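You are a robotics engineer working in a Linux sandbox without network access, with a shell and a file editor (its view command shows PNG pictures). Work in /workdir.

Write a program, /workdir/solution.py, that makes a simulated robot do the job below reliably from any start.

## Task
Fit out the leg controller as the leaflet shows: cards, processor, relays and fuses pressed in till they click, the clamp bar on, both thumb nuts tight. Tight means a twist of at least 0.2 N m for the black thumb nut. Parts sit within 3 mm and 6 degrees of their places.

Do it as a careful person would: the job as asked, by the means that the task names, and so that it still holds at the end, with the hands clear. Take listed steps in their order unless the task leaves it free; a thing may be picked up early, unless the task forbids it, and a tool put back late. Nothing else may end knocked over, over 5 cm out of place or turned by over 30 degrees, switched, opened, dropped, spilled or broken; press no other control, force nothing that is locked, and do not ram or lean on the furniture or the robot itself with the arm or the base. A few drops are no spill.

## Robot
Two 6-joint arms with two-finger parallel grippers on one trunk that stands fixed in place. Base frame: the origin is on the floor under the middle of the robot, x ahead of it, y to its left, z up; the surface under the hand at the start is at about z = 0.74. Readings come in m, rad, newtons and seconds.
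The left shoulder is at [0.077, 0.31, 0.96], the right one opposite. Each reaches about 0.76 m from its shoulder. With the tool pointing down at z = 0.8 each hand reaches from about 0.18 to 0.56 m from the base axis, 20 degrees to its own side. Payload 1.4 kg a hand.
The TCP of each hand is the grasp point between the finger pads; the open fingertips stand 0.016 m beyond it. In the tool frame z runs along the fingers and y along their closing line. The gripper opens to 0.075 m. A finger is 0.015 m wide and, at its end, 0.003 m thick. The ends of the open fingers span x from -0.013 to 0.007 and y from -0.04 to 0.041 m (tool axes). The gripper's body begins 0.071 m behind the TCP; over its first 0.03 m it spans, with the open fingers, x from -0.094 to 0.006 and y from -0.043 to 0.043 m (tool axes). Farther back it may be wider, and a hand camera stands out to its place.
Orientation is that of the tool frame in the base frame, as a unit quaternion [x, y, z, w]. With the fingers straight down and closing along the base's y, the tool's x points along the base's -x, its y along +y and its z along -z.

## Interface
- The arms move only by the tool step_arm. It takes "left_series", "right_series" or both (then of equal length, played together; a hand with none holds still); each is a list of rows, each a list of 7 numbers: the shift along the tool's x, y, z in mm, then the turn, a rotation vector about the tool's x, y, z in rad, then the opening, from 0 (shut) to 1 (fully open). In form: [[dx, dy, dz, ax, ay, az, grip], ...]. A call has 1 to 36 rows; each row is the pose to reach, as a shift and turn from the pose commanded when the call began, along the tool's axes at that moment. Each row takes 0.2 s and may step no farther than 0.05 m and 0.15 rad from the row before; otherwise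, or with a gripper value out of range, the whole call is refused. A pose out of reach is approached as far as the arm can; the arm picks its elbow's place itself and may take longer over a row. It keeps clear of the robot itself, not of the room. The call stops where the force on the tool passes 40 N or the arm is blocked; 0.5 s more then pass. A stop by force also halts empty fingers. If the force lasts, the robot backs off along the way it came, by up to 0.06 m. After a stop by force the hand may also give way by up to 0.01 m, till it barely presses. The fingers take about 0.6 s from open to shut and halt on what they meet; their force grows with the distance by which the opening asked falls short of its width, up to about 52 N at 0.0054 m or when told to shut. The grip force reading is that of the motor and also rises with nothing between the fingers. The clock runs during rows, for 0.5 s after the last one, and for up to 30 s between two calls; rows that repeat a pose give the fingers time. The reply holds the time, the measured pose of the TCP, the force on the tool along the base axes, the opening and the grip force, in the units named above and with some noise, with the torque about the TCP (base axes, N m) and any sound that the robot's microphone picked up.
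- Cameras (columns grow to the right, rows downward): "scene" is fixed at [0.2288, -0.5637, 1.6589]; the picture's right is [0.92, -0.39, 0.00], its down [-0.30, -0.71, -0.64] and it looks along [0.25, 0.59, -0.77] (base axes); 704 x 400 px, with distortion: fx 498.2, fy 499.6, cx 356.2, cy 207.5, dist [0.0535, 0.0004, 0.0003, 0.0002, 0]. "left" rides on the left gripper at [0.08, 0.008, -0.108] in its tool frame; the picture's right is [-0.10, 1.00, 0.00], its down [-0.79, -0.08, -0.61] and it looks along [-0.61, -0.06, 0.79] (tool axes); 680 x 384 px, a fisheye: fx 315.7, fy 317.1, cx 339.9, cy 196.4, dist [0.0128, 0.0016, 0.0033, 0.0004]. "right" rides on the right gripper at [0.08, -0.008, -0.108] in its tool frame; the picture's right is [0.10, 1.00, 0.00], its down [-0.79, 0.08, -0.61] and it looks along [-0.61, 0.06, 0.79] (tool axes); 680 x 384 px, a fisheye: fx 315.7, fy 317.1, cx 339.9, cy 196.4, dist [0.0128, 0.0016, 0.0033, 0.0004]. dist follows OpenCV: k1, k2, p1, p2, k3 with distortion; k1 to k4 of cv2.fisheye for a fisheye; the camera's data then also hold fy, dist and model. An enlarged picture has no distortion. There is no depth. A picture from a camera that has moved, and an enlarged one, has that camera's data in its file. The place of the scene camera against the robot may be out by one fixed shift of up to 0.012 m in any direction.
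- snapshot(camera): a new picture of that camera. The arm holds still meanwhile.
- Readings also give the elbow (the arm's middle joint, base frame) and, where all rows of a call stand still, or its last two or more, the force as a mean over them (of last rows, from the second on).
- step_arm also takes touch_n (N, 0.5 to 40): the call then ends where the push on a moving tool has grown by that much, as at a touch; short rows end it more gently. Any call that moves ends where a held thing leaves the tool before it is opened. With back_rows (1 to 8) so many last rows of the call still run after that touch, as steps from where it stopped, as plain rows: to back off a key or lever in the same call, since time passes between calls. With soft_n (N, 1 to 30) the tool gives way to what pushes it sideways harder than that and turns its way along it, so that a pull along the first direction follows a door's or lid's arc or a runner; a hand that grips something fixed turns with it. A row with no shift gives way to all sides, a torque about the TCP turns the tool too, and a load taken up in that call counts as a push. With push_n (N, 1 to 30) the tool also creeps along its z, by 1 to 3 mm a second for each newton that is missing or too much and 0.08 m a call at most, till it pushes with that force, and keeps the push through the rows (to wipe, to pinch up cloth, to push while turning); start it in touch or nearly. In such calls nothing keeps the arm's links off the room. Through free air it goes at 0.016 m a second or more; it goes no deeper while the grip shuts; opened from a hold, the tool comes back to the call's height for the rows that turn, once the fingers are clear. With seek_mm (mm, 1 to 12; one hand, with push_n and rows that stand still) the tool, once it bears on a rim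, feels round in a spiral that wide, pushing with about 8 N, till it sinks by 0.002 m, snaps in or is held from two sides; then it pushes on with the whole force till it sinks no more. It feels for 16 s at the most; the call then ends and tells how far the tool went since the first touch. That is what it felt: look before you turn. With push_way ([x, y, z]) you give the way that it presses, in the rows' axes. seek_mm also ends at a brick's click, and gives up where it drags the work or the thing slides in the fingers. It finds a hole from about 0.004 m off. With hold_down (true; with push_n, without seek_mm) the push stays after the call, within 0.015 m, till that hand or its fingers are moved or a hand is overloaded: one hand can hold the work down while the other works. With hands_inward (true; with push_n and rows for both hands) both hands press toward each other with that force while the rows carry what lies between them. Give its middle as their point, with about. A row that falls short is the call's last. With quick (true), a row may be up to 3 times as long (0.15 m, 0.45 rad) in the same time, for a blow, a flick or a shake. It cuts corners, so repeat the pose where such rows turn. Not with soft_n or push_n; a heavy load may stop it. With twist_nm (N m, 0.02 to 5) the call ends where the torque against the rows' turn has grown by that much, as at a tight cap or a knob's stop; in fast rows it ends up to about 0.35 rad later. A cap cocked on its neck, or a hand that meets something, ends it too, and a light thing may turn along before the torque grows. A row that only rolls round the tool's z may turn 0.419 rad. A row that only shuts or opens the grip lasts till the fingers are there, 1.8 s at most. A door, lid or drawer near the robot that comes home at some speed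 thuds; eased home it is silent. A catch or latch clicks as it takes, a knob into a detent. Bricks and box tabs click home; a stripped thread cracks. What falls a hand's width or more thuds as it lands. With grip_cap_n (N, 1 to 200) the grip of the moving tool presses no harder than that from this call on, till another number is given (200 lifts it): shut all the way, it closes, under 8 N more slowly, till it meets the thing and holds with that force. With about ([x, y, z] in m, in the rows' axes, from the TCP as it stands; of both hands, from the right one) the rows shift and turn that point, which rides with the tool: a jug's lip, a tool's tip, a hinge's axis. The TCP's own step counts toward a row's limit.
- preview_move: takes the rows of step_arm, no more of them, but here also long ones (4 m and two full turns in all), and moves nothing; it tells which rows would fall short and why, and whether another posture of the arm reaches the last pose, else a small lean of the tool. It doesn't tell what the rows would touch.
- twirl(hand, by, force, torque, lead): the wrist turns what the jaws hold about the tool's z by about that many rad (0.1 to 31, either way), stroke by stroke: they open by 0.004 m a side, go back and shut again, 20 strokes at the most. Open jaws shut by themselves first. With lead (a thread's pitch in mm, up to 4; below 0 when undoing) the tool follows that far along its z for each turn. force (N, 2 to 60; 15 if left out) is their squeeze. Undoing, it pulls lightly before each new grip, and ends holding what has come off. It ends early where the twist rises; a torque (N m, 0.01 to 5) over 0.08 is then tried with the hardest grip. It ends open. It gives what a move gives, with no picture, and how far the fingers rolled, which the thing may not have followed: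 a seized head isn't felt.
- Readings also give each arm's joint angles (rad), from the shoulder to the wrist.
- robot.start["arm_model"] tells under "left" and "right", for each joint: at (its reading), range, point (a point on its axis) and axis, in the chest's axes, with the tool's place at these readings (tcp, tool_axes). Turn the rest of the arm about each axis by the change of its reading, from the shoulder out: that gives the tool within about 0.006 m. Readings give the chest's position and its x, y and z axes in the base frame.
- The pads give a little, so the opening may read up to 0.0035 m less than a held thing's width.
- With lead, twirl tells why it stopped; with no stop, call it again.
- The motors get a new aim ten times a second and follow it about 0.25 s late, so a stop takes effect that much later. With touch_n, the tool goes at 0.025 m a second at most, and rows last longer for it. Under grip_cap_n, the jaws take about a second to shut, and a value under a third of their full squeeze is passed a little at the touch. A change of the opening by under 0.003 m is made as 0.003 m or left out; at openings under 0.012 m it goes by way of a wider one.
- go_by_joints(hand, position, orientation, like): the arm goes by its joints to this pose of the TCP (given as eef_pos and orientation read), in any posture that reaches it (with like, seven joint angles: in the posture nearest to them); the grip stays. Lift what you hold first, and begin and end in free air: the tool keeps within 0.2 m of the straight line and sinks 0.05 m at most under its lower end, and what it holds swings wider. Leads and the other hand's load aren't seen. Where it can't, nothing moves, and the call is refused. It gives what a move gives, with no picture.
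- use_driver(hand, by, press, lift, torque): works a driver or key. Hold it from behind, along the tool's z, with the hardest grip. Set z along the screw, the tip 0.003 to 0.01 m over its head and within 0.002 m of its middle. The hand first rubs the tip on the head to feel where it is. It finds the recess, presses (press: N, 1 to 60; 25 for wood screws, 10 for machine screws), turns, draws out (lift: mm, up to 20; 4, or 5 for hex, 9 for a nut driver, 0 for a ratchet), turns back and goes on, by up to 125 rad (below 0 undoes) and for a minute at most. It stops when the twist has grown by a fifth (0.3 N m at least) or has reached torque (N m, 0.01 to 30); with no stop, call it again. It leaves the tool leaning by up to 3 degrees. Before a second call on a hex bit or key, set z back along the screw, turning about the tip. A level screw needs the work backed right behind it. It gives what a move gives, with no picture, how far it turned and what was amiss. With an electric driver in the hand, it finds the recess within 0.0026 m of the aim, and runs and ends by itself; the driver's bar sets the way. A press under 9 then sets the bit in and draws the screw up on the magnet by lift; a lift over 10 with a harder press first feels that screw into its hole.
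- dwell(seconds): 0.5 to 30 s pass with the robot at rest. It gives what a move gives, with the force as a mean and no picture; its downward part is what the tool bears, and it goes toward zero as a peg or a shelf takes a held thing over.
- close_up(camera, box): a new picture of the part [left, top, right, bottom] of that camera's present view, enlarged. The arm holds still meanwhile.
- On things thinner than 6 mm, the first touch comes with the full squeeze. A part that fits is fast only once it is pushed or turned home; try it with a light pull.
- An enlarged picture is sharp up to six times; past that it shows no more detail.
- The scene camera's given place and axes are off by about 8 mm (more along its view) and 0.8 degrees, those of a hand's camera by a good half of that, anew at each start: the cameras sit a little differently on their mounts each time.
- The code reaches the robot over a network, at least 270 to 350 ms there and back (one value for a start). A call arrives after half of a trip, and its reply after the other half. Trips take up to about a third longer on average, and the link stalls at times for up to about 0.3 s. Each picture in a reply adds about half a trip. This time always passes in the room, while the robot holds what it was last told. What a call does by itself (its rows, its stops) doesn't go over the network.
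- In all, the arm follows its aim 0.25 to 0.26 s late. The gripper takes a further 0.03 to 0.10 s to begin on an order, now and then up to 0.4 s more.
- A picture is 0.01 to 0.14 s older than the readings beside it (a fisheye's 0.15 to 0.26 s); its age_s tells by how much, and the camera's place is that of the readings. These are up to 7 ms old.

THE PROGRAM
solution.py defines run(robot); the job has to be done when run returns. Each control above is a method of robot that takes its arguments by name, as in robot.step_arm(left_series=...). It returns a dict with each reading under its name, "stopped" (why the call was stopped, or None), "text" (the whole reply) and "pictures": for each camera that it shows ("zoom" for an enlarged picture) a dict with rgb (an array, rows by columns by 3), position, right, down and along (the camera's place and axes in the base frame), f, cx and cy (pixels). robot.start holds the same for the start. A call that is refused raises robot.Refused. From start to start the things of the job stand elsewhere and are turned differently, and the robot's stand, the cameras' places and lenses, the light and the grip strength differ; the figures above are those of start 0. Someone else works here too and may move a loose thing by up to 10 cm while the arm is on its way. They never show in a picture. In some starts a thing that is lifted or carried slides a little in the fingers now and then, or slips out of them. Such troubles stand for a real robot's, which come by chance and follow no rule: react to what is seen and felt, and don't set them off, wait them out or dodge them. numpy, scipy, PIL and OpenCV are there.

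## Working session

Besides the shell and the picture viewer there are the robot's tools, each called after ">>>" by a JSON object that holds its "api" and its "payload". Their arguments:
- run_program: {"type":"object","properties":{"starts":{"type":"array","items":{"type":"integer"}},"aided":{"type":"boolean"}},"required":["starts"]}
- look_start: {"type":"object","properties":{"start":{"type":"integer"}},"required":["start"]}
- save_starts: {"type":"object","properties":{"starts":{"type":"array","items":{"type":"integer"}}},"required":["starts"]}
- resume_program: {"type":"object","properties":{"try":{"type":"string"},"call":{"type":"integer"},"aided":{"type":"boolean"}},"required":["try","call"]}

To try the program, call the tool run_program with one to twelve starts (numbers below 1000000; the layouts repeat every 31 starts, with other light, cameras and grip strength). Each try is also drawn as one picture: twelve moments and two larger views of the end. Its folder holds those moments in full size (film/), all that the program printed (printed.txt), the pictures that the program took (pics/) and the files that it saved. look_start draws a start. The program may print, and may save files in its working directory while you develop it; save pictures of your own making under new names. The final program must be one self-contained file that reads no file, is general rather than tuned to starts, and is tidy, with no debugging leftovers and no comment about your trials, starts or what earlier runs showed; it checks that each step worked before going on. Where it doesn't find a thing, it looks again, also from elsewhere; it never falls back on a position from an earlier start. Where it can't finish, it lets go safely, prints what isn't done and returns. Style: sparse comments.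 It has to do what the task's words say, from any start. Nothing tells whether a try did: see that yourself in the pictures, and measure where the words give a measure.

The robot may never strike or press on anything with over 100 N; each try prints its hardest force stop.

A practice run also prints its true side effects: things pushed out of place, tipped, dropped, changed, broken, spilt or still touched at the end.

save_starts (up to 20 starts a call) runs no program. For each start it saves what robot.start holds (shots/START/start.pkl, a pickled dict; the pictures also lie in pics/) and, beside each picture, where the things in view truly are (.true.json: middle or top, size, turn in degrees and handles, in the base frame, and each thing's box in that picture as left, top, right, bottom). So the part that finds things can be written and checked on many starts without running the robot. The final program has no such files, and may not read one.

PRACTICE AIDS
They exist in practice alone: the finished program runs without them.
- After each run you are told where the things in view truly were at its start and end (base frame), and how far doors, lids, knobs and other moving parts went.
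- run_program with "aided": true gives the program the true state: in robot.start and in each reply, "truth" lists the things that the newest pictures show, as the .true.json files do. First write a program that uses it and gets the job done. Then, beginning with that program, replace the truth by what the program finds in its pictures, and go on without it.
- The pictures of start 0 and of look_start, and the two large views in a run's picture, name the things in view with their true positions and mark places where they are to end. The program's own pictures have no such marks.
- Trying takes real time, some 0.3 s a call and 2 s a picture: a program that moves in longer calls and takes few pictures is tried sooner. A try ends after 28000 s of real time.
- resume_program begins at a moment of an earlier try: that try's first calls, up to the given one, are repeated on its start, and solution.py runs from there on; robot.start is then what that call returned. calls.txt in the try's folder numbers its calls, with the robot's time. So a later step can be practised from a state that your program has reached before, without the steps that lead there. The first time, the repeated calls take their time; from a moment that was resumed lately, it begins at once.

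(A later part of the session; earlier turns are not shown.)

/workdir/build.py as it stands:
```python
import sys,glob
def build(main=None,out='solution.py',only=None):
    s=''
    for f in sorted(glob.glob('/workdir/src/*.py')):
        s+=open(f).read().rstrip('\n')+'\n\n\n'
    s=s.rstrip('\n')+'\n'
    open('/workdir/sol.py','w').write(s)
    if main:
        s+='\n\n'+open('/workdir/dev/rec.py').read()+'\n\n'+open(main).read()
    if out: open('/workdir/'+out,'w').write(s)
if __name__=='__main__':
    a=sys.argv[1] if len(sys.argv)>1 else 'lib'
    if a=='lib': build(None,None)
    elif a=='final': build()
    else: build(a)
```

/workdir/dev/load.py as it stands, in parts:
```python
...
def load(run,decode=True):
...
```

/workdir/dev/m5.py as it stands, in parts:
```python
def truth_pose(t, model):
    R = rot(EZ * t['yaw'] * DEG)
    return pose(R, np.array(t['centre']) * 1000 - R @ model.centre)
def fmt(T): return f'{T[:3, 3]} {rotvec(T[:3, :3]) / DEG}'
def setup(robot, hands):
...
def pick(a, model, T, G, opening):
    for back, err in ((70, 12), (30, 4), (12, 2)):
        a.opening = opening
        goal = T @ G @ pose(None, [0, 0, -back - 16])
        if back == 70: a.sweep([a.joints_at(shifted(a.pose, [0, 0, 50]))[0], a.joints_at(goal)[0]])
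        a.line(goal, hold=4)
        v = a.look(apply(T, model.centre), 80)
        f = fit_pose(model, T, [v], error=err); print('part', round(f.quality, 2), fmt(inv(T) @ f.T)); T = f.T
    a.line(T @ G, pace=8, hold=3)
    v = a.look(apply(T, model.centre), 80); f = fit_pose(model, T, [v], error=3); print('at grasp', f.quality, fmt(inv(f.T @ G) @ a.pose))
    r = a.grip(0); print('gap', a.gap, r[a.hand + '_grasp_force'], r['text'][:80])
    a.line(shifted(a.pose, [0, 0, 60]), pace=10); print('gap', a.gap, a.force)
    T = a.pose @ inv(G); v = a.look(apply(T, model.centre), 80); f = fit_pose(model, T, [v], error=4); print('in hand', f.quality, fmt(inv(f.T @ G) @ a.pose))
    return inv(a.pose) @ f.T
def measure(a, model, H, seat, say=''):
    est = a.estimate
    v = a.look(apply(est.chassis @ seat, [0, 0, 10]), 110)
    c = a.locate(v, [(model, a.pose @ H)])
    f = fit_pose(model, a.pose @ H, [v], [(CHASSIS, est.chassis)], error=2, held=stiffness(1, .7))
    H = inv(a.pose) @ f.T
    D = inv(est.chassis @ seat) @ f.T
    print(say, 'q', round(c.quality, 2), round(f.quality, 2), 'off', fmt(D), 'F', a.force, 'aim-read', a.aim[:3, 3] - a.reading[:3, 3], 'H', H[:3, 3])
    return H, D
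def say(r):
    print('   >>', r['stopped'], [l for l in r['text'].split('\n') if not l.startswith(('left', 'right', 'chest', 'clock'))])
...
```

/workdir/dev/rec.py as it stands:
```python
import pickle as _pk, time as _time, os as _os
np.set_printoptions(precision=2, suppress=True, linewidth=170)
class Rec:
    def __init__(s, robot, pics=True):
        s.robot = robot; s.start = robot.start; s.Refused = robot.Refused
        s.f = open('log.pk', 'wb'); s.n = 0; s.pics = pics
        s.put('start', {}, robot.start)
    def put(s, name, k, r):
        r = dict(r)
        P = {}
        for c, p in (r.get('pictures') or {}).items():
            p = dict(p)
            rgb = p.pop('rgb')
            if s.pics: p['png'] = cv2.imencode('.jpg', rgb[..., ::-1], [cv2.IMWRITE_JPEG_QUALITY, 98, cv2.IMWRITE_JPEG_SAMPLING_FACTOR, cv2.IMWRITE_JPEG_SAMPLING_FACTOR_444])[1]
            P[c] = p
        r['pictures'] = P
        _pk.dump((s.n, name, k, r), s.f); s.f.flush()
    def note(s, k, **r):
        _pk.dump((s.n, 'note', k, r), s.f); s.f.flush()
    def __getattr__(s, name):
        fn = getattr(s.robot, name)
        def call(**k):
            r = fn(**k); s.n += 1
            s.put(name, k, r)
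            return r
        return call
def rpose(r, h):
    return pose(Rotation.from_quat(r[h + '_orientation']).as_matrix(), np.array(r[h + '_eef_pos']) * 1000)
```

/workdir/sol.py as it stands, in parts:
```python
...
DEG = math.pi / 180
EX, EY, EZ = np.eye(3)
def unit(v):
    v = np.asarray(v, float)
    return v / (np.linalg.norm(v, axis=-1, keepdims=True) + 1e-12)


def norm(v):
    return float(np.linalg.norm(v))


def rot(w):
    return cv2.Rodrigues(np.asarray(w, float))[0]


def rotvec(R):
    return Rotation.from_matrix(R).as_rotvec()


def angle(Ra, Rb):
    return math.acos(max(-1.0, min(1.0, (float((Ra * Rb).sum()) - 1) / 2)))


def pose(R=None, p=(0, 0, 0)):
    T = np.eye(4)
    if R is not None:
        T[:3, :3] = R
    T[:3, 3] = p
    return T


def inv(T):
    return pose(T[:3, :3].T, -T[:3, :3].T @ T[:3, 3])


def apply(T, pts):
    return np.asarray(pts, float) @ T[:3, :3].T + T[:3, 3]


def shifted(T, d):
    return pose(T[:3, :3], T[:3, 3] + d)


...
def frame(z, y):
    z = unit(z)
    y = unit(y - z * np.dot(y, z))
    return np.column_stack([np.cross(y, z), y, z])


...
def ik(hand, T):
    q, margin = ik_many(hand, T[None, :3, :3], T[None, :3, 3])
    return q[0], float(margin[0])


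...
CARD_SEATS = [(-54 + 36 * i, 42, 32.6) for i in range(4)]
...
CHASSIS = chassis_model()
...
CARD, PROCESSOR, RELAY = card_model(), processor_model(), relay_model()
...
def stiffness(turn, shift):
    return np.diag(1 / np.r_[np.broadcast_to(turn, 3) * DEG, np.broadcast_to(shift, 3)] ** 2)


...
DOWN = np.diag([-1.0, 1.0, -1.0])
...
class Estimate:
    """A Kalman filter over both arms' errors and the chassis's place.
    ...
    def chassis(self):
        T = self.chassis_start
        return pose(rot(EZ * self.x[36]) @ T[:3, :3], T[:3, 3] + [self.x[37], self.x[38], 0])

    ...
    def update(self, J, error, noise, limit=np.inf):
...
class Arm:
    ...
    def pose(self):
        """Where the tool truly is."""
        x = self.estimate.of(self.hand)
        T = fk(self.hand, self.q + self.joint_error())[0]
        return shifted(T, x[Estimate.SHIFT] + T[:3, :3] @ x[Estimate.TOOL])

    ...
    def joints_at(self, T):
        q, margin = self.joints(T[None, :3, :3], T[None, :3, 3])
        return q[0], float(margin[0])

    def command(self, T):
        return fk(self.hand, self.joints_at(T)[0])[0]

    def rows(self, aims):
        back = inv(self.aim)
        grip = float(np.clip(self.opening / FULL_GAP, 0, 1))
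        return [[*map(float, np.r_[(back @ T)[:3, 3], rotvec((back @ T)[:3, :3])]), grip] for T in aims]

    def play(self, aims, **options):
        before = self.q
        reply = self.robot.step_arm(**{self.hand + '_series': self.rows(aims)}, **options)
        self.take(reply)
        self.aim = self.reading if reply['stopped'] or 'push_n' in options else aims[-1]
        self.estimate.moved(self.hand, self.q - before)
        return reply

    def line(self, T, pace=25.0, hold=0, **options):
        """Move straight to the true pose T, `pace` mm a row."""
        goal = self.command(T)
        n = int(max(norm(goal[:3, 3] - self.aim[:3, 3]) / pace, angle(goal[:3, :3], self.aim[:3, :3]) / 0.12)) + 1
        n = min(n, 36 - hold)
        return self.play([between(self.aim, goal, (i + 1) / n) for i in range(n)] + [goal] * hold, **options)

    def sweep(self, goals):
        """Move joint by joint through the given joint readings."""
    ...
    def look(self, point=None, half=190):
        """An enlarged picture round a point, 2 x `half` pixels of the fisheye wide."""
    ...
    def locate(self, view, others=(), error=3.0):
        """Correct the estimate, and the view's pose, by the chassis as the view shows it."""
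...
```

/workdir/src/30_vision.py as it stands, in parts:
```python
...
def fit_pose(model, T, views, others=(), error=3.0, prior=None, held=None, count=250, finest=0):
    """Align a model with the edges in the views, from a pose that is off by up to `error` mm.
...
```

```bash
cd /workdir && cat >> src/30_vision.py <<'E'


def best_fit(model, starts, views, others=(), error=3.0, held=None):
    """Try each starting pose coarsely, then finish the most promising ones."""
    rough = [fit_pose(model, T, views, others, error, held=held, count=120, finest=1) for T in starts]
    rough.sort(key=lambda fit: -fit.quality)
    kept = []
    for fit in rough:
        if len(kept) < 3 and fit.quality > 0.75 * rough[0].quality and all(
                norm(fit.centre - k.centre) > 1 or angle(fit.T[:3, :3], k.T[:3, :3]) > 2 * DEG for k in kept):
            kept.append(fit)
    fine = [fit_pose(model, fit.T, views, others, 1.2, held=held) for fit in kept or rough[:1]]
    return max(fine, key=lambda fit: fit.quality)


def around(T, view, step):
    """The pose T and its neighbours a step to each side, as the view has them."""
    steps = [np.zeros(3)] + [s * step * view.T[:3, k] for k in range(3) for s in (-1, 1)]
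    return [shifted(T, d) for d in steps]
E
cat >> dev/x.py <<'E'
def save(robot, name, **k):
    for a in k['arms'].values(): a.robot = None; a.reply = None
    _pk.dump(k, open(f'/workdir/tmp/{name}.pk', 'wb')); print('CHECKPOINT', name, robot.n)
    for a in k['arms'].values(): a.robot = robot
def restore(robot, name):
    k = _pk.load(open(f'/workdir/tmp/{name}.pk', 'rb'))
    for a in k['arms'].values(): a.robot = robot
    return k
E
python3 - <<'E'
s=open('dev/x.py').read()
s=s.replace("f = fit_pose(model, T, [v], error=err); print","f = best_fit(model, around(T, v, err * .6), [v], error=err * .6); print")
s=s.replace("f = fit_pose(model, T, [v], error=4); print('in hand'","f = best_fit(model, around(T, v, 2.5), [v], error=3); print('in hand'")
s=s.replace("print(say, 'q', round(c.quality, 2), round(f.quality, 2), 'off', fmt(D), 'F', a.force, 'aim-read', a.aim[:3, 3] - a.reading[:3, 3], 'H', H[:3, 3])","print(say, 'q', round(c.quality, 2), round(f.quality, 2), 'off', fmt(D), 'Fz %.1f' % a.force[2], 'lead', ((a.aim[:3, 3] - a.reading[:3, 3]) @ est.chassis[:3, :3]).round(1))")
open('dev/x.py','w').write(s)
E
cat dev/x.py > dev/m5.py; cat >> dev/m5.py <<'E'
def run(robot):
    robot = Rec(robot); est, arms = setup(robot, ['left']); a = arms['left']
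    cards = [truth_pose(t, CARD) for t in robot.start['truth'] if 'card' in t['name'] and 'board' not in t['name'] and t['tilt'] == 0]
    T = cards[1]; lean = 15
    G = pose(rot(EX * lean * DEG) @ frame(-EZ, -EX), [3.5, 0, 30])
    H = pick(a, CARD, T, G, 32)
    seat = pose(None, CARD_SEATS[0])
    def tool(x, y, z, rx=0): return est.chassis @ seat @ pose(rot(EX * rx * DEG), [x, y, z]) @ inv(H)
    a.sweep([a.joints_at(shifted(a.pose, [0, 0, 50]))[0], a.joints_at(tool(0, 0, 90))[0]])
    for z in (40, 16):
        a.line(tool(0, 0, z), pace=6, hold=2); H, D = measure(a, CARD, H, seat, f'z{z}')
    save(robot, 'c1', est=est, arms=arms, H=H)
    for y, rx in ((0, 0), (1.2, 0), (3, 7)):
        print('--- y', y, 'rx', rx)
        for z in (16, 12, 8, 0):
            a.line(tool(2.5, y, z + rx * .3, rx), pace=1, hold=1); H, D = measure(a, CARD, H, seat, f'z{z}')
        for x in np.arange(1.5, -8, -1):
            r = a.line(tool(x, y, rx * .3, rx), pace=.3, hold=1); H, D = measure(a, CARD, H, seat, f'x{x}')
            if D[2, 3] < 6 or D[0, 3] < -2: say(r); break
        a.line(tool(0, 0, 18), pace=3)
E
python3 build.py dev/m5.py
```

```text
(no output)
```

>>> {"api": "run_program", "payload": {"starts": [18], "aided": true}}

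```text
start 18: the program crashed; ended at 40 s after 25 calls; force stops 0; side effects: ctl card is still touched; picture: runs/011_start18/film.png
truly, at the start (base frame, m): leg controller chassis middle [0.52, 0.05, 0.785], turned -90.0 degrees; orange clamp bar middle [0.538, 0.33, 0.763], turned -90.0 degrees; purple motor card middle [0.472, 0.411, 0.775], turned -90.0 degrees; purple motor card middle [0.472, 0.355, 0.775], turned -90.0 degrees; purple motor card middle [0.472, 0.299, 0.775], turned -90.0 degrees; purple motor card middle [0.49, 0.206, 0.754], turned -81.0 degrees; yellow blade fuse middle [0.526, -0.346, 0.755], turned -5.0 degrees; green blade fuse middle [0.44, -0.111, 0.755], turned 158.0 degrees; orange blade fuse middle [0.606, -0.226, 0.755], turned 12.0 degrees; red blade fuse middle [0.435, -0.178, 0.755], turned 118.0 degrees; blue power relay middle [0.589, -0.345, 0.762], turned -83.0 degrees; blue power relay middle [0.564, -0.277, 0.762], turned 1.0 degrees; red processor module middle [0.491, -0.088, 0.753], turned 80.0 degrees; black thumb nut middle [0.42, 0.449, 0.749], turned 160.0 degrees; black thumb nut middle [0.592, 0.247, 0.758], turned -105.0 degrees; motor card board middle [0.53, 0.33, 0.753], turned -90.0 degrees
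truly, at the end (base frame, m): leg controller chassis middle [0.52, 0.05, 0.785], turned -90.0 degrees; orange clamp bar middle [0.538, 0.33, 0.763], turned -90.0 degrees; purple motor card middle [0.472, 0.411, 0.775], turned -90.0 degrees; purple motor card middle [0.563, 0.101, 0.806], turned -90.0 degrees; purple motor card middle [0.472, 0.299, 0.775], turned -90.0 degrees; purple motor card middle [0.49, 0.206, 0.754], turned -81.0 degrees; yellow blade fuse middle [0.526, -0.346, 0.755], turned -5.0 degrees; green blade fuse middle [0.44, -0.111, 0.755], turned 158.0 degrees; orange blade fuse middle [0.606, -0.226, 0.755], turned 12.0 degrees; red blade fuse middle [0.435, -0.178, 0.755], turned 118.0 degrees; blue power relay middle [0.589, -0.345, 0.762], turned -83.0 degrees; blue power relay middle [0.564, -0.277, 0.762], turned 1.0 degrees; red processor module middle [0.491, -0.088, 0.753], turned 80.0 degrees; black thumb nut middle [0.42, 0.449, 0.749], turned 160.0 degrees; black thumb nut middle [0.592, 0.247, 0.758], turned -105.0 degrees; controller leaflet middle [0.801, 0.151, 0.873], turned -94.0 degrees
cal 0.8855437106810787 [1.38 0.13 1.25] [-0.51 -0.04  0.08]
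loc 0.7207888358750805 680.4499999999999 [-0.03 -0.85  0.38] [-0.25  0.09 -0.12] [-0.14  0.09  0.04  2.74  0.16  2.14] [ 6.68 -0.7   1.63]
loc 0.7944217931639852 520.3 [0.78 0.42 0.97] [ 0.12 -0.06  0.19] [-0.06  0.11  0.1   2.7   0.06  2.36] [ 6.56 -0.82  1.59]
part 0.85 [-1.42 -2.87  0.1 ] [-0.15  0.2   0.19]
part 0.79 [ 0.04 -0.41 -0.28] [-0.07 -0.    0.02]
part 0.74 [0.06 0.01 0.23] [-0.    0.01  0.06]
at grasp 0.7243253025569895 [ 0.96  0.12 -2.29] [0.02 0.22 0.04]
gap 9.0 59.8 clock: 27.6
left_eef_pos: [0.4744, 0.3566, 0.7927]
left_orientation: [-0.022, 0.
gap 9.0 [ 1.9  0.3 -1.2]
in hand 0.7745229929328818 [-0.42 -0.64 -1.82] [-0.32  0.15  0.06]
z40 q 0.78 0.79 off [-2.04 -5.4  31.79] [-0.92  0.22 -0.01] Fz 0.1 lead [0.5 1.3 6.7]
z16 q 0.72 0.73 off [ 0.67  1.24 18.54] [ 0.21 -0.09 -0.04] Fz 0.1 lead [-0.1 -0.3 -1.6]
Traceback (most recent call last):
  File "solution.py", line 1019, in run
    save(robot, 'c1', est=est, arms=arms, H=H)
    ~~~~^^^^^^^^^^^^^^^^^^^^^^^^^^^^^^^^^^^^^^
  File "solution.py", line 1002, in save
    _pk.dump(k, open(f'/workdir/tmp/{name}.pk', 'wb')); print('CHECKPOINT', name, robot.n)
    ~~~~~~~~^^^^^^^^^^^^^^^^^^^^^^^^^^^^^^^^^^^^^^^^^^
_pickle.PicklingError: Can't pickle <class '<run_path>.Estimate'>: import of module '<run_path>' failed
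```

```bash
cd /workdir && head -c -2900 runs/$(ls runs | tail -1)/printed.txt
```

```text
(no output)
```

```bash
cd /workdir && python3 - <<'E'
s=open('dev/x.py').read()
s=s[:s.index('def save(')]
open('dev/x.py','w').write(s)
open('dev/rec.py','a').write('''def _named():
    out = {}
    for k, v in list(globals().items()):
        if isinstance(v, dict) and k.isupper():
            out.update({f'{k}:{j}': w for j, w in v.items() if type(w).__name__ in ('Model', 'Kind')})
        elif type(v).__name__ in ('Model', 'Kind') or (isinstance(v, type) and v.__module__ == Rec.__module__): out[k] = v
    return out
def save(robot, name, **k):
    ids = {id(v): n for n, v in _named().items()}; ids[id(robot)] = 'ROBOT'
    class P(_pk.Pickler):
        def persistent_id(s, o):
            if type(o).__name__ == 'View': return 'NONE'
            if isinstance(o, dict) and 'pictures' in o and o['pictures']: return 'NONE'
            return ids.get(id(o))
    with open(name if '.' in name else f'/workdir/tmp/{name}.pk', 'wb') as f: P(f).dump(k)
def restore(robot, name):
    G = _named(); G['ROBOT'] = robot; G['NONE'] = None
    class U(_pk.Unpickler):
        def persistent_load(s, n): return G[n]
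    return U(open(name if '.' in name else f'/workdir/tmp/{name}.pk', 'rb')).load()
''')
E
sed -i "s/save(robot, 'c1', est=est, arms=arms, H=H)/save(robot, 'c1', est=est, arms=arms, H=H); print('CHECKPOINT', robot.n)/" dev/m5.py
cat dev/x.py > dev/m6.py; cat >> dev/m6.py <<'E'
def run(robot):
    robot = Rec(robot); est = Estimate(); a = Arm(robot, 'left', est); np.set_printoptions(precision=1)
    T0 = pose(rot(EY * -20 * DEG) @ DOWN, [540, 90, 900]); q0 = ik('left', T0)[0]
    a.sweep([q0])
    for name, tail in [('none', []), ('still8', [0] * 8), ('.02x8', list(np.arange(8)[::-1] * .02)), ('.1x8', list(np.arange(8)[::-1] * .1)), ('.1x16', list(np.arange(16)[::-1] * .1)), ('.3x8', list(np.arange(8)[::-1] * .3)), ('exp12', list(8 * .7 ** np.arange(12)))]:
        out = []
        for d in ([0, 0, -40], [0, 0, 40], [0, 0, -40], [-30, 0, 0], [30, 20, 0], [0, -20, 40]):
            A = a.aim; G = shifted(A, d); L = norm(d); first = tail[0] if tail else 0
            ss = list(np.linspace(L, first, 7)[1:]) + tail[1:]
            a.play([shifted(G, -unit(d) * s) for s in ss]); out.append(a.reading[:3, 3] - a.aim[:3, 3])
        print(name, *out)
E
python3 build.py dev/m6.py
```

```text
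(no output)
```

>>> {"api": "run_program", "payload": {"starts": [18]}}

```text
start 18: the program ran to its end; ended at 157 s after 43 calls; force stops 0; side effects: none; picture: runs/012_start18/film.png
truly, at the start (base frame, m): leg controller chassis middle [0.52, 0.05, 0.785], turned -90.0 degrees; orange clamp bar middle [0.538, 0.33, 0.763], turned -90.0 degrees; purple motor card middle [0.472, 0.411, 0.775], turned -90.0 degrees; purple motor card middle [0.472, 0.355, 0.775], turned -90.0 degrees; purple motor card middle [0.472, 0.299, 0.775], turned -90.0 degrees; purple motor card middle [0.49, 0.206, 0.754], turned -81.0 degrees; yellow blade fuse middle [0.526, -0.346, 0.755], turned -5.0 degrees; green blade fuse middle [0.44, -0.111, 0.755], turned 158.0 degrees; orange blade fuse middle [0.606, -0.226, 0.755], turned 12.0 degrees; red blade fuse middle [0.435, -0.178, 0.755], turned 118.0 degrees; blue power relay middle [0.589, -0.345, 0.762], turned -83.0 degrees; blue power relay middle [0.564, -0.277, 0.762], turned 1.0 degrees; red processor module middle [0.491, -0.088, 0.753], turned 80.0 degrees; black thumb nut middle [0.42, 0.449, 0.749], turned 160.0 degrees; black thumb nut middle [0.592, 0.247, 0.758], turned -105.0 degrees; motor card board middle [0.53, 0.33, 0.753], turned -90.0 degrees
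truly, at the end (base frame, m): leg controller chassis middle [0.52, 0.05, 0.785], turned -90.0 degrees; orange clamp bar middle [0.538, 0.33, 0.763], turned -90.0 degrees; purple motor card middle [0.472, 0.411, 0.775], turned -90.0 degrees; purple motor card middle [0.472, 0.355, 0.775], turned -90.0 degrees; purple motor card middle [0.472, 0.299, 0.775], turned -90.0 degrees; purple motor card middle [0.49, 0.206, 0.754], turned -81.0 degrees; yellow blade fuse middle [0.526, -0.346, 0.755], turned -5.0 degrees; green blade fuse middle [0.44, -0.111, 0.755], turned 158.0 degrees; orange blade fuse middle [0.606, -0.226, 0.755], turned 12.0 degrees; red blade fuse middle [0.435, -0.178, 0.755], turned 118.0 degrees; blue power relay middle [0.589, -0.345, 0.762], turned -83.0 degrees; blue power relay middle [0.564, -0.277, 0.762], turned 1.0 degrees; red processor module middle [0.491, -0.088, 0.753], turned 80.0 degrees; black thumb nut middle [0.42, 0.449, 0.749], turned 160.0 degrees; black thumb nut middle [0.592, 0.247, 0.758], turned -105.0 degrees; controller leaflet middle [0.801, 0.151, 0.873], turned -94.0 degrees
none [-0.9 -0.8 -4.2] [ 0.9 -1.   1.5] [-0.9  0.5 -3.3] [ 0.5  1.5 -4.1] [-0.8 -1.8  2.3] [-0.1 -0.2  3.6]
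still8 [-1.8 -0.1 -3.3] [ 0.8 -1.2  2.2] [-0.9 -0.3  0.6] [-1.1  0.4 -2.8] [-1.1 -0.1  1.9] [0.7 0.5 1.4]
.02x8 [ 0.5 -0.7 -0.5] [-0.4 -0.   0.3] [-1.6  0.2 -3.4] [-0.9  2.4 -2.4] [-0.1 -2.1  0.7] [0.1 0.6 2.5]
.1x8 [-0.5 -0.  -3.1] [ 1.1 -0.7  2.5] [-1.3 -0.2 -2.7] [-0.7  0.3 -3.1] [-0.3 -1.8  1.7] [0.5 0.5 0.3]
.1x16 [-1.5  0.5 -2.2] [ 0.2 -0.3  1.2] [-1.  -0.4 -1.9] [-0.2  2.4 -2.8] [ 0.3 -0.4  1.2] [ 1.3 -0.7  2. ]
.3x8 [-0.9 -0.1 -2.5] [ 0.3 -0.7  2. ] [-0.4  0.3 -2. ] [-0.8  0.3 -2.8] [-1.1 -1.   2. ] [1.2 0.2 1.5]
exp12 [-0.5 -0.2 -0.2] [ 0.4 -1.4  0.6] [-1.2 -0.  -3.6] [-0.8  1.5 -2.9] [ 0.2 -1.4  1.2] [0.8 0.  1.9]
```

```bash
cd /workdir && python3 build.py dev/m5.py
```

```text
(no output)
```

>>> {"api": "run_program", "payload": {"starts": [18], "aided": true}}

```text
start 18: the program crashed; ended at 40 s after 25 calls; force stops 0; side effects: ctl card is still touched; picture: runs/013_start18/film.png
truly, at the start (base frame, m): leg controller chassis middle [0.52, 0.05, 0.785], turned -90.0 degrees; orange clamp bar middle [0.538, 0.33, 0.763], turned -90.0 degrees; purple motor card middle [0.472, 0.411, 0.775], turned -90.0 degrees; purple motor card middle [0.472, 0.355, 0.775], turned -90.0 degrees; purple motor card middle [0.472, 0.299, 0.775], turned -90.0 degrees; purple motor card middle [0.49, 0.206, 0.754], turned -81.0 degrees; yellow blade fuse middle [0.526, -0.346, 0.755], turned -5.0 degrees; green blade fuse middle [0.44, -0.111, 0.755], turned 158.0 degrees; orange blade fuse middle [0.606, -0.226, 0.755], turned 12.0 degrees; red blade fuse middle [0.435, -0.178, 0.755], turned 118.0 degrees; blue power relay middle [0.589, -0.345, 0.762], turned -83.0 degrees; blue power relay middle [0.564, -0.277, 0.762],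 turned 1.0 degrees; red processor module middle [0.491, -0.088, 0.753], turned 80.0 degrees; black thumb nut middle [0.42, 0.449, 0.749], turned 160.0 degrees; black thumb nut middle [0.592, 0.247, 0.758], turned -105.0 degrees; motor card board middle [0.53, 0.33, 0.753], turned -90.0 degrees
truly, at the end (base frame, m): leg controller chassis middle [0.52, 0.05, 0.785], turned -90.0 degrees; orange clamp bar middle [0.538, 0.33, 0.763], turned -90.0 degrees; purple motor card middle [0.472, 0.411, 0.775], turned -90.0 degrees; purple motor card middle [0.562, 0.101, 0.805], turned -90.0 degrees; purple motor card middle [0.472, 0.299, 0.775], turned -90.0 degrees; purple motor card middle [0.49, 0.206, 0.754], turned -81.0 degrees; yellow blade fuse middle [0.526, -0.346, 0.755], turned -5.0 degrees; green blade fuse middle [0.44, -0.111, 0.755], turned 158.0 degrees; orange blade fuse middle [0.606, -0.226, 0.755], turned 12.0 degrees; red blade fuse middle [0.435, -0.178, 0.755], turned 118.0 degrees; blue power relay middle [0.589, -0.345, 0.762], turned -83.0 degrees; blue power relay middle [0.564, -0.277, 0.762], turned 1.0 degrees; red processor module middle [0.491, -0.088, 0.753], turned 80.0 degrees; black thumb nut middle [0.42, 0.449, 0.749], turned 160.0 degrees; black thumb nut middle [0.592, 0.247, 0.758], turned -105.0 degrees; controller leaflet middle [0.801, 0.151, 0.873], turned -94.0 degrees
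cal 0.8855437106810787 [1.38 0.13 1.25] [-0.51 -0.04  0.08]
loc 0.7153919036167681 685.3499999999999 [-0.01 -0.95  0.4 ] [-0.3   0.06 -0.15] [-0.14  0.1   0.05  2.76  0.2   2.13] [ 6.76 -0.39  1.62]
loc 0.7889336598638994 528.0 [0.4  0.16 0.46] [ 0.08 -0.02  0.13] [-0.08  0.09  0.07  2.77  0.12  2.27] [ 6.8  -0.5   1.47]
part 0.84 [-1.68 -3.13  0.31] [-0.21  0.24  0.27]
part 0.79 [-0.09 -0.16 -0.22] [-0.04  0.    0.08]
part 0.74 [ 0.21 -0.05 -0.02] [-0.04 -0.02 -0.03]
at grasp 0.7106523975367615 [ 1.09 -0.4  -1.86] [0.23 0.13 0.09]
gap 8.6 60.0 clock: 27.7
left_eef_pos: [0.4738, 0.3567, 0.7924]
left_orientation: [-0.021, 0.
gap 8.6 [-0.8 -0.3 -1. ]
in hand 0.7436290558864508 [ 0.1  -0.57 -1.55] [0.25 0.02 0.18]
z40 q 0.78 0.76 off [-1.43 -3.82 33.06] [-0.68  0.06  0.07] Fz 0.3 lead [0.9 0.5 5.5]
z16 q 0.71 0.72 off [ 0.43  0.51 18.45] [-0.01 -0.21  0.06] Fz 0.1 lead [ 0.2  0.2 -2. ]
Traceback (most recent call last):
  File "solution.py", line 1039, in run
    save(robot, 'c1', est=est, arms=arms, H=H); print('CHECKPOINT', robot.n)
    ~~~~^^^^^^^^^^^^^^^^^^^^^^^^^^^^^^^^^^^^^^
  File "solution.py", line 1022, in save
    _pk.dump(k, open(f'/workdir/tmp/{name}.pk', 'wb')); print('CHECKPOINT', name, robot.n)
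    ~~~~~~~~^^^^^^^^^^^^^^^^^^^^^^^^^^^^^^^^^^^^^^^^^^
_pickle.PicklingError: Can't pickle <class '<run_path>.Estimate'>: import of module '<run_path>' failed
```

```bash
cd /workdir && head -c -2950 runs/$(ls runs | tail -1)/printed.txt | tail -n +12
```

```text
(no output)
```

```bash
cd /workdir && python3 - <<'E'
s=open('dev/m5.py').read(); open('dev/m5.py','w').write(s[s.index('def run(robot)'):])
s=open('build.py').read()
s=s.replace("+'\\n\\n'+open(main).read()","+'\\n\\n'+open('/workdir/dev/x.py').read()+'\\n\\n'+open(main).read()")
open('build.py','w').write(s)
E
python3 build.py dev/m5.py; grep -c "def save" solution.py
```

```text
1
```

>>> {"api": "run_program", "payload": {"starts": [18], "aided": true}}

```text
start 18: the program ran to its end; ended at 139 s after 94 calls; force stops 0; side effects: ctl card is still touched; picture: runs/014_start18/film.png
truly, at the start (base frame, m): leg controller chassis middle [0.52, 0.05, 0.785], turned -90.0 degrees; orange clamp bar middle [0.538, 0.33, 0.763], turned -90.0 degrees; purple motor card middle [0.472, 0.411, 0.775], turned -90.0 degrees; purple motor card middle [0.472, 0.355, 0.775], turned -90.0 degrees; purple motor card middle [0.472, 0.299, 0.775], turned -90.0 degrees; purple motor card middle [0.49, 0.206, 0.754], turned -81.0 degrees; yellow blade fuse middle [0.526, -0.346, 0.755], turned -5.0 degrees; green blade fuse middle [0.44, -0.111, 0.755], turned 158.0 degrees; orange blade fuse middle [0.606, -0.226, 0.755], turned 12.0 degrees; red blade fuse middle [0.435, -0.178, 0.755], turned 118.0 degrees; blue power relay middle [0.589, -0.345, 0.762], turned -83.0 degrees; blue power relay middle [0.564, -0.277, 0.762], turned 1.0 degrees; red processor module middle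 [0.491, -0.088, 0.753], turned 80.0 degrees; black thumb nut middle [0.42, 0.449, 0.749], turned 160.0 degrees; black thumb nut middle [0.592, 0.247, 0.758], turned -105.0 degrees; motor card board middle [0.53, 0.33, 0.753], turned -90.0 degrees
truly, at the end (base frame, m): leg controller chassis middle [0.52, 0.05, 0.785], turned -90.0 degrees; orange clamp bar middle [0.538, 0.33, 0.763], turned -90.0 degrees; purple motor card middle [0.472, 0.411, 0.775], turned -90.0 degrees; purple motor card middle [0.563, 0.102, 0.805], turned -90.0 degrees; purple motor card middle [0.472, 0.299, 0.775], turned -90.0 degrees; purple motor card middle [0.49, 0.206, 0.754], turned -82.0 degrees; yellow blade fuse middle [0.526, -0.346, 0.755], turned -5.0 degrees; green blade fuse middle [0.44, -0.111, 0.755], turned 158.0 degrees; orange blade fuse middle [0.606, -0.226, 0.755], turned 12.0 degrees; red blade fuse middle [0.435, -0.178, 0.755], turned 118.0 degrees; blue power relay middle [0.589, -0.345, 0.762], turned -83.0 degrees; blue power relay middle [0.564, -0.277, 0.762], turned 1.0 degrees; red processor module middle [0.491, -0.088, 0.753], turned 80.0 degrees; black thumb nut middle [0.42, 0.449, 0.749], turned 160.0 degrees; black thumb nut middle [0.592, 0.247, 0.758], turned -105.0 degrees; controller leaflet middle [0.801, 0.151, 0.873], turned -94.0 degrees
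] Fz 1.8 lead [-0.4 -0.4 -7.4]
x0.5 q 0.71 0.71 off [2.42 0.66 7.32] [ 0.44 -0.16  0.05] Fz 0.7 lead [-1.7 -0.4 -7.4]
x-0.5 q 0.7 0.72 off [2.45 0.72 7.32] [ 0.57 -0.23 -0.11] Fz 2.3 lead [-1.7 -0.9 -7.4]
x-1.5 q 0.7 0.7 off [2.45 0.68 7.34] [ 0.49 -0.38 -0.17] Fz 1.2 lead [-3.5 -0.6 -7.3]
x-2.5 q 0.7 0.73 off [2.41 0.74 7.32] [ 0.46 -0.5  -0.2 ] Fz 1.7 lead [-4.7 -0.6 -7.7]
x-3.5 q 0.7 0.71 off [2.36 0.72 7.33] [ 0.55 -0.78 -0.26] Fz 1.4 lead [-5.3 -0.2 -7.5]
x-4.5 q 0.69 0.71 off [2.3  0.78 7.34] [ 0.63 -0.88 -0.24] Fz 2.7 lead [-6.4 -0.6 -7.6]
x-5.5 q 0.72 0.73 off [2.15 0.78 7.36] [ 0.52 -1.14 -0.31] Fz 0.6 lead [-6.9 -0.5 -7.6]
x-6.5 q 0.7 0.71 off [2.01 0.83 7.38] [ 0.52 -1.22 -0.28] Fz 3.3 lead [-8.  -0.8 -7.7]
x-7.5 q 0.7 0.73 off [-0.1   1.2   6.51] [ 0.57 -1.12 -0.32] Fz 2.2 lead [-7.1 -0.7 -7.1]
--- y 1.2 rx 0
z16 q 0.73 0.71 off [ 1.56  1.26 17.79] [-0.04 -0.28 -0.04] Fz -0.2 lead [ 0.9 -0.1 -1.7]
z12 q 0.69 0.75 off [ 0.71 -1.06  9.79] [-0.74  0.02 -0.05] Fz 0.1 lead [1.9 1.6 2.4]
z8 q 0.7 0.71 off [0.04 0.04 7.61] [-0.25  0.1  -0.02] Fz -0.4 lead [2.2 1.6 0.6]
z0 q 0.7 0.71 off [0.04 0.62 5.88] [-0.05  0.1   0.04] Fz 2.7 lead [ 2.2  0.4 -5.6]
x1.5 q 0.7 0.72 off [0.03 0.66 5.83] [-0.01  0.11  0.06] Fz 1.5 lead [ 1.6  0.6 -5.7]
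   >> None []
--- y 3 rx 7
z16 q 0.7 0.73 off [ 0.79 -0.12 11.58] [ 5.69  0.2  -0.02] Fz -0.6 lead [1.7 1.5 5.9]
z12 q 0.7 0.71 off [ 1.97  1.13 11.15] [ 6.52  0.04 -0.07] Fz -0.2 lead [0.7 1.5 3.2]
z8 q 0.71 0.74 off [2.16 1.35 9.36] [ 6.71 -0.02 -0.02] Fz 0.4 lead [0.7 1.5 1. ]
z0 q 0.69 0.73 off [2.53 2.14 9.51] [ 7.02 -0.14 -0.03] Fz 4.2 lead [ 0.5  0.3 -6.8]
x1.5 q 0.7 0.71 off [2.54 2.19 9.5 ] [ 7.02 -0.14 -0.04] Fz 3.8 lead [-0.9  0.7 -7.3]
x0.5 q 0.7 0.71 off [2.55 2.23 9.5 ] [ 7.12 -0.15 -0.06] Fz 3.8 lead [-1.3  0.7 -7.3]
x-0.5 q 0.71 0.74 off [2.56 2.24 9.51] [ 7.27 -0.26 -0.13] Fz 3.1 lead [-2.2  0.8 -7.5]
x-1.5 q 0.69 0.72 off [2.58 2.15 9.64] [ 7.38 -0.36 -0.28] Fz 3.1 lead [-3.7  0.5 -7.7]
x-2.5 q 0.7 0.72 off [2.53 2.25 9.59] [ 7.3  -0.6  -0.26] Fz 1.0 lead [-4.6  1.1 -7.5]
x-3.5 q 0.69 0.72 off [2.48 2.33 9.55] [ 7.24 -0.68 -0.24] Fz 1.5 lead [-5.6  0.7 -7.6]
x-4.5 q 0.7 0.71 off [2.41 2.35 9.58] [ 7.32 -0.76 -0.24] Fz 2.7 lead [-6.6  0.8 -7.6]
x-5.5 q 0.69 0.74 off [2.3  2.39 9.59] [ 7.32 -1.1  -0.23] Fz 2.5 lead [-6.9  0.7 -7.7]
x-6.5 q 0.69 0.72 off [2.2  2.47 9.58] [ 7.35 -1.44 -0.2 ] Fz 2.8 lead [-7.7  0.8 -7.4]
x-7.5 q 0.7 0.72 off [2.11 2.53 9.61] [ 7.34 -1.68 -0.27] Fz 2.7 lead [-8.8  0.5 -8. ]
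```

```bash
cd /workdir && head -c -2950 runs/$(ls runs | tail -1)/printed.txt | tail -n +12
```

```text
in hand 0.7514269807520141 [-1.32 -0.58 -2.23] [ 0.08 -0.14  0.07]
z40 q 0.79 0.75 off [-1.76 -5.23 30.76] [-0.97  0.36  0.04] Fz -0.1 lead [0.3 1.3 7.4]
z16 q 0.73 0.74 off [ 0.44  0.14 18.89] [-0.1   0.05  0.07] Fz 0
```

```bash
cd /workdir && grep CHECK runs/014*/printed.txt; cat > dev/m7.py <<'E'
def run(robot):
    robot = Rec(robot); K = restore(robot, 'c1'); est = K['est']; a = K['arms']['left']; H = K['H']
    seat = pose(None, CARD_SEATS[0]); rng = np.random.default_rng(1); np.set_printoptions(precision=1)
    def tool(x, y, z, rx=0, rz=0): return est.chassis @ seat @ pose(rot(np.array([rx, 0, rz]) * DEG), [x, y, z]) @ inv(H)
    def meas():
        nonlocal H
        v = a.look(apply(est.chassis @ seat, [0, 0, 10]), 110)
        c = a.locate(v, [(CARD, a.pose @ H)])
        f = fit_pose(CARD, a.pose @ H, [v], [(CHASSIS, est.chassis)], error=1.5, held=stiffness(.3, .3))
        H = inv(a.pose) @ f.T
        D = inv(est.chassis @ seat) @ f.T
        return np.r_[D[:3, 3], rotvec(D[:3, :3]) / DEG]
    for trial in range(24):
        mode = trial % 3
        x, y = rng.uniform(-2.5, 2.5, 2)
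        a.line(tool(x, y, 14), pace=2); a.line(tool(x, y, 1), pace=1, hold=1)
        d = meas(); s = f'mode {mode} land {d}'
        for k in range(3):
            if d[2] < 6.8: break
            u = -unit(d[:2]); L = norm(d[:2])
            if mode == 0: rows = [tool(*(d[:2] + u * (L + 9) * t), 1) for t in np.linspace(.2, 1, 16)]
            elif mode == 1: rows = [tool(*(d[:2] + u * (L + 3) * t), 1, 0, 2 * (0, 1, 0, -1)[i % 4]) for i, t in enumerate(np.linspace(.2, 1, 17))]
            else: rows = [tool(9 * math.sin(i * math.pi / 4), d[1] * (1 - 2.5 * i / 32), 1) for i in range(33)]
            a.play([a.command(T) for T in rows] + [a.command(rows[-1])])
            d = meas(); s += f' > {d[:3]}'
        print(s, 'OK' if d[2] < 6.8 else 'fail')
        a.line(tool(d[0], d[1], 18), pace=3)
E
python3 build.py dev/m7.py
```

```text
CHECKPOINT 25
```

>>> {"api": "resume_program", "payload": {"try": "014_start18", "call": 25, "aided": true}}

```text
start 18: the program ran to its end; ended at 317 s after 124 calls; force stops 0; side effects: ctl card is still touched; picture: runs/015_start18/film.png
truly, at the start (base frame, m): leg controller chassis middle [0.52, 0.05, 0.785], turned -90.0 degrees; orange clamp bar middle [0.538, 0.33, 0.763], turned -90.0 degrees; purple motor card middle [0.472, 0.411, 0.775], turned -90.0 degrees; purple motor card middle [0.472, 0.355, 0.775], turned -90.0 degrees; purple motor card middle [0.472, 0.299, 0.775], turned -90.0 degrees; purple motor card middle [0.49, 0.206, 0.754], turned -81.0 degrees; yellow blade fuse middle [0.526, -0.346, 0.755], turned -5.0 degrees; green blade fuse middle [0.44, -0.111, 0.755], turned 158.0 degrees; orange blade fuse middle [0.606, -0.226, 0.755], turned 12.0 degrees; red blade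 fuse middle [0.435, -0.178, 0.755], turned 118.0 degrees; blue power relay middle [0.589, -0.345, 0.762], turned -83.0 degrees; blue power relay middle [0.564, -0.277, 0.762], turned 1.0 degrees; red processor module middle [0.491, -0.088, 0.753], turned 80.0 degrees; black thumb nut middle [0.42, 0.449, 0.749], turned 160.0 degrees; black thumb nut middle [0.592, 0.247, 0.758], turned -105.0 degrees; motor card board middle [0.53, 0.33, 0.753], turned -90.0 degrees
truly, at the end (base frame, m): leg controller chassis middle [0.52, 0.05, 0.785], turned -90.0 degrees; orange clamp bar middle [0.538, 0.33, 0.763], turned -90.0 degrees; purple motor card middle [0.472, 0.411, 0.775], turned -90.0 degrees; purple motor card middle [0.564, 0.101, 0.807], turned -90.0 degrees; purple motor card middle [0.472, 0.299, 0.775], turned -90.0 degrees; purple motor card middle [0.49, 0.206, 0.754], turned -82.0 degrees; yellow blade fuse middle [0.526, -0.346, 0.755], turned -5.0 degrees; green blade fuse middle [0.44, -0.111, 0.755], turned 158.0 degrees; orange blade fuse middle [0.606, -0.226, 0.755], turned 12.0 degrees; red blade fuse middle [0.435, -0.178, 0.755], turned 118.0 degrees; blue power relay middle [0.589, -0.345, 0.762], turned -83.0 degrees; blue power relay middle [0.564, -0.277, 0.762], turned 1.0 degrees; red processor module middle [0.491, -0.088, 0.753], turned 80.0 degrees; black thumb nut middle [0.42, 0.449, 0.749], turned 160.0 degrees; black thumb nut middle [0.592, 0.247, 0.758], turned -105.0 degrees; controller leaflet middle [0.801, 0.151, 0.873], turned -94.0 degrees
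mode 0 land [ 0.1  0.6  6.4 -0.1  0.2  0. ] OK
mode 1 land [ 0.1  3.6  7.3  0.6 -0.  -0. ] > [-0.1  3.2  7.3] > [0.  1.8 6.9] > [0.  1.7 6.7] OK
mode 2 land [-1.7 -3.   7.3 -0.1  0.1 -0.1] > [-0.  -0.4  6. ] OK
mode 0 land [ 2.7 -0.6  7.2  0.1 -0.2 -0.1] > [-0.   0.2  6.6] OK
mode 1 land [-0.  -0.8  7.   0.3 -0.3 -0. ] > [ 0.  -0.3  6.1] OK
mode 2 land [ 0.2 -1.6  7.2 -0.4  0.2  0. ] > [ 0.  -0.4  6. ] OK
mode 0 land [ 0.   1.3  6.1  0.4 -0.3 -0. ] OK
mode 1 land [ 0.  -0.7  6.3 -0.  -0.3 -0.1] OK
mode 2 land [-0.5 -1.6  7.2 -0.  -0.3 -0.2] > [-0.  -0.4  6.1] OK
mode 0 land [-0.3 -2.2  7.2  0.2 -0.5 -0.1] > [ 0.  -0.5  6.5] OK
mode 1 land [ 1.4 -3.7  7.2 -0.3 -0.  -0. ] > [0.1 0.2 7.1] > [-0.   0.3  6.1] OK
mode 2 land [0.  1.7 6.7 0.2 0.1 0. ] OK
mode 0 land [ 0.   0.8  5.9 -0.1  0.2  0.1] OK
mode 1 land [ 0.  -1.   6.6  0.3 -0.   0.1] OK
mode 2 land [ 0.  -0.4  6.5 -0.2  0.  -0. ] OK
mode 0 land [-1.1 -3.7  7.2 -0.2  0.1  0. ] > [ 0.1 -0.4  6.4] OK
mode 1 land [ 0.  -0.1  5.9 -0.   0.1  0. ] OK
mode 2 land [ 0.1  0.9  5.6 -0.1  0.2  0. ] OK
mode 0 land [ 0.  -0.8  6.5  0.1 -0.1 -0.1] OK
mode 1 land [-0.8 -2.5  7.2  0.1 -0.  -0.1] > [ 0.1 -0.6  6.2] OK
mode 2 land [ 0.   0.3  5.8 -0.   0.  -0.1] OK
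mode 0 land [-0.8 -1.9  7.3  0.   0.  -0.1] > [ 0.  -0.2  6.3] OK
mode 1 land [ 0.  -0.   6.   0.1 -0.   0. ] OK
mode 2 land [0.1 1.4 6.4 0.3 0.2 0. ] OK
```

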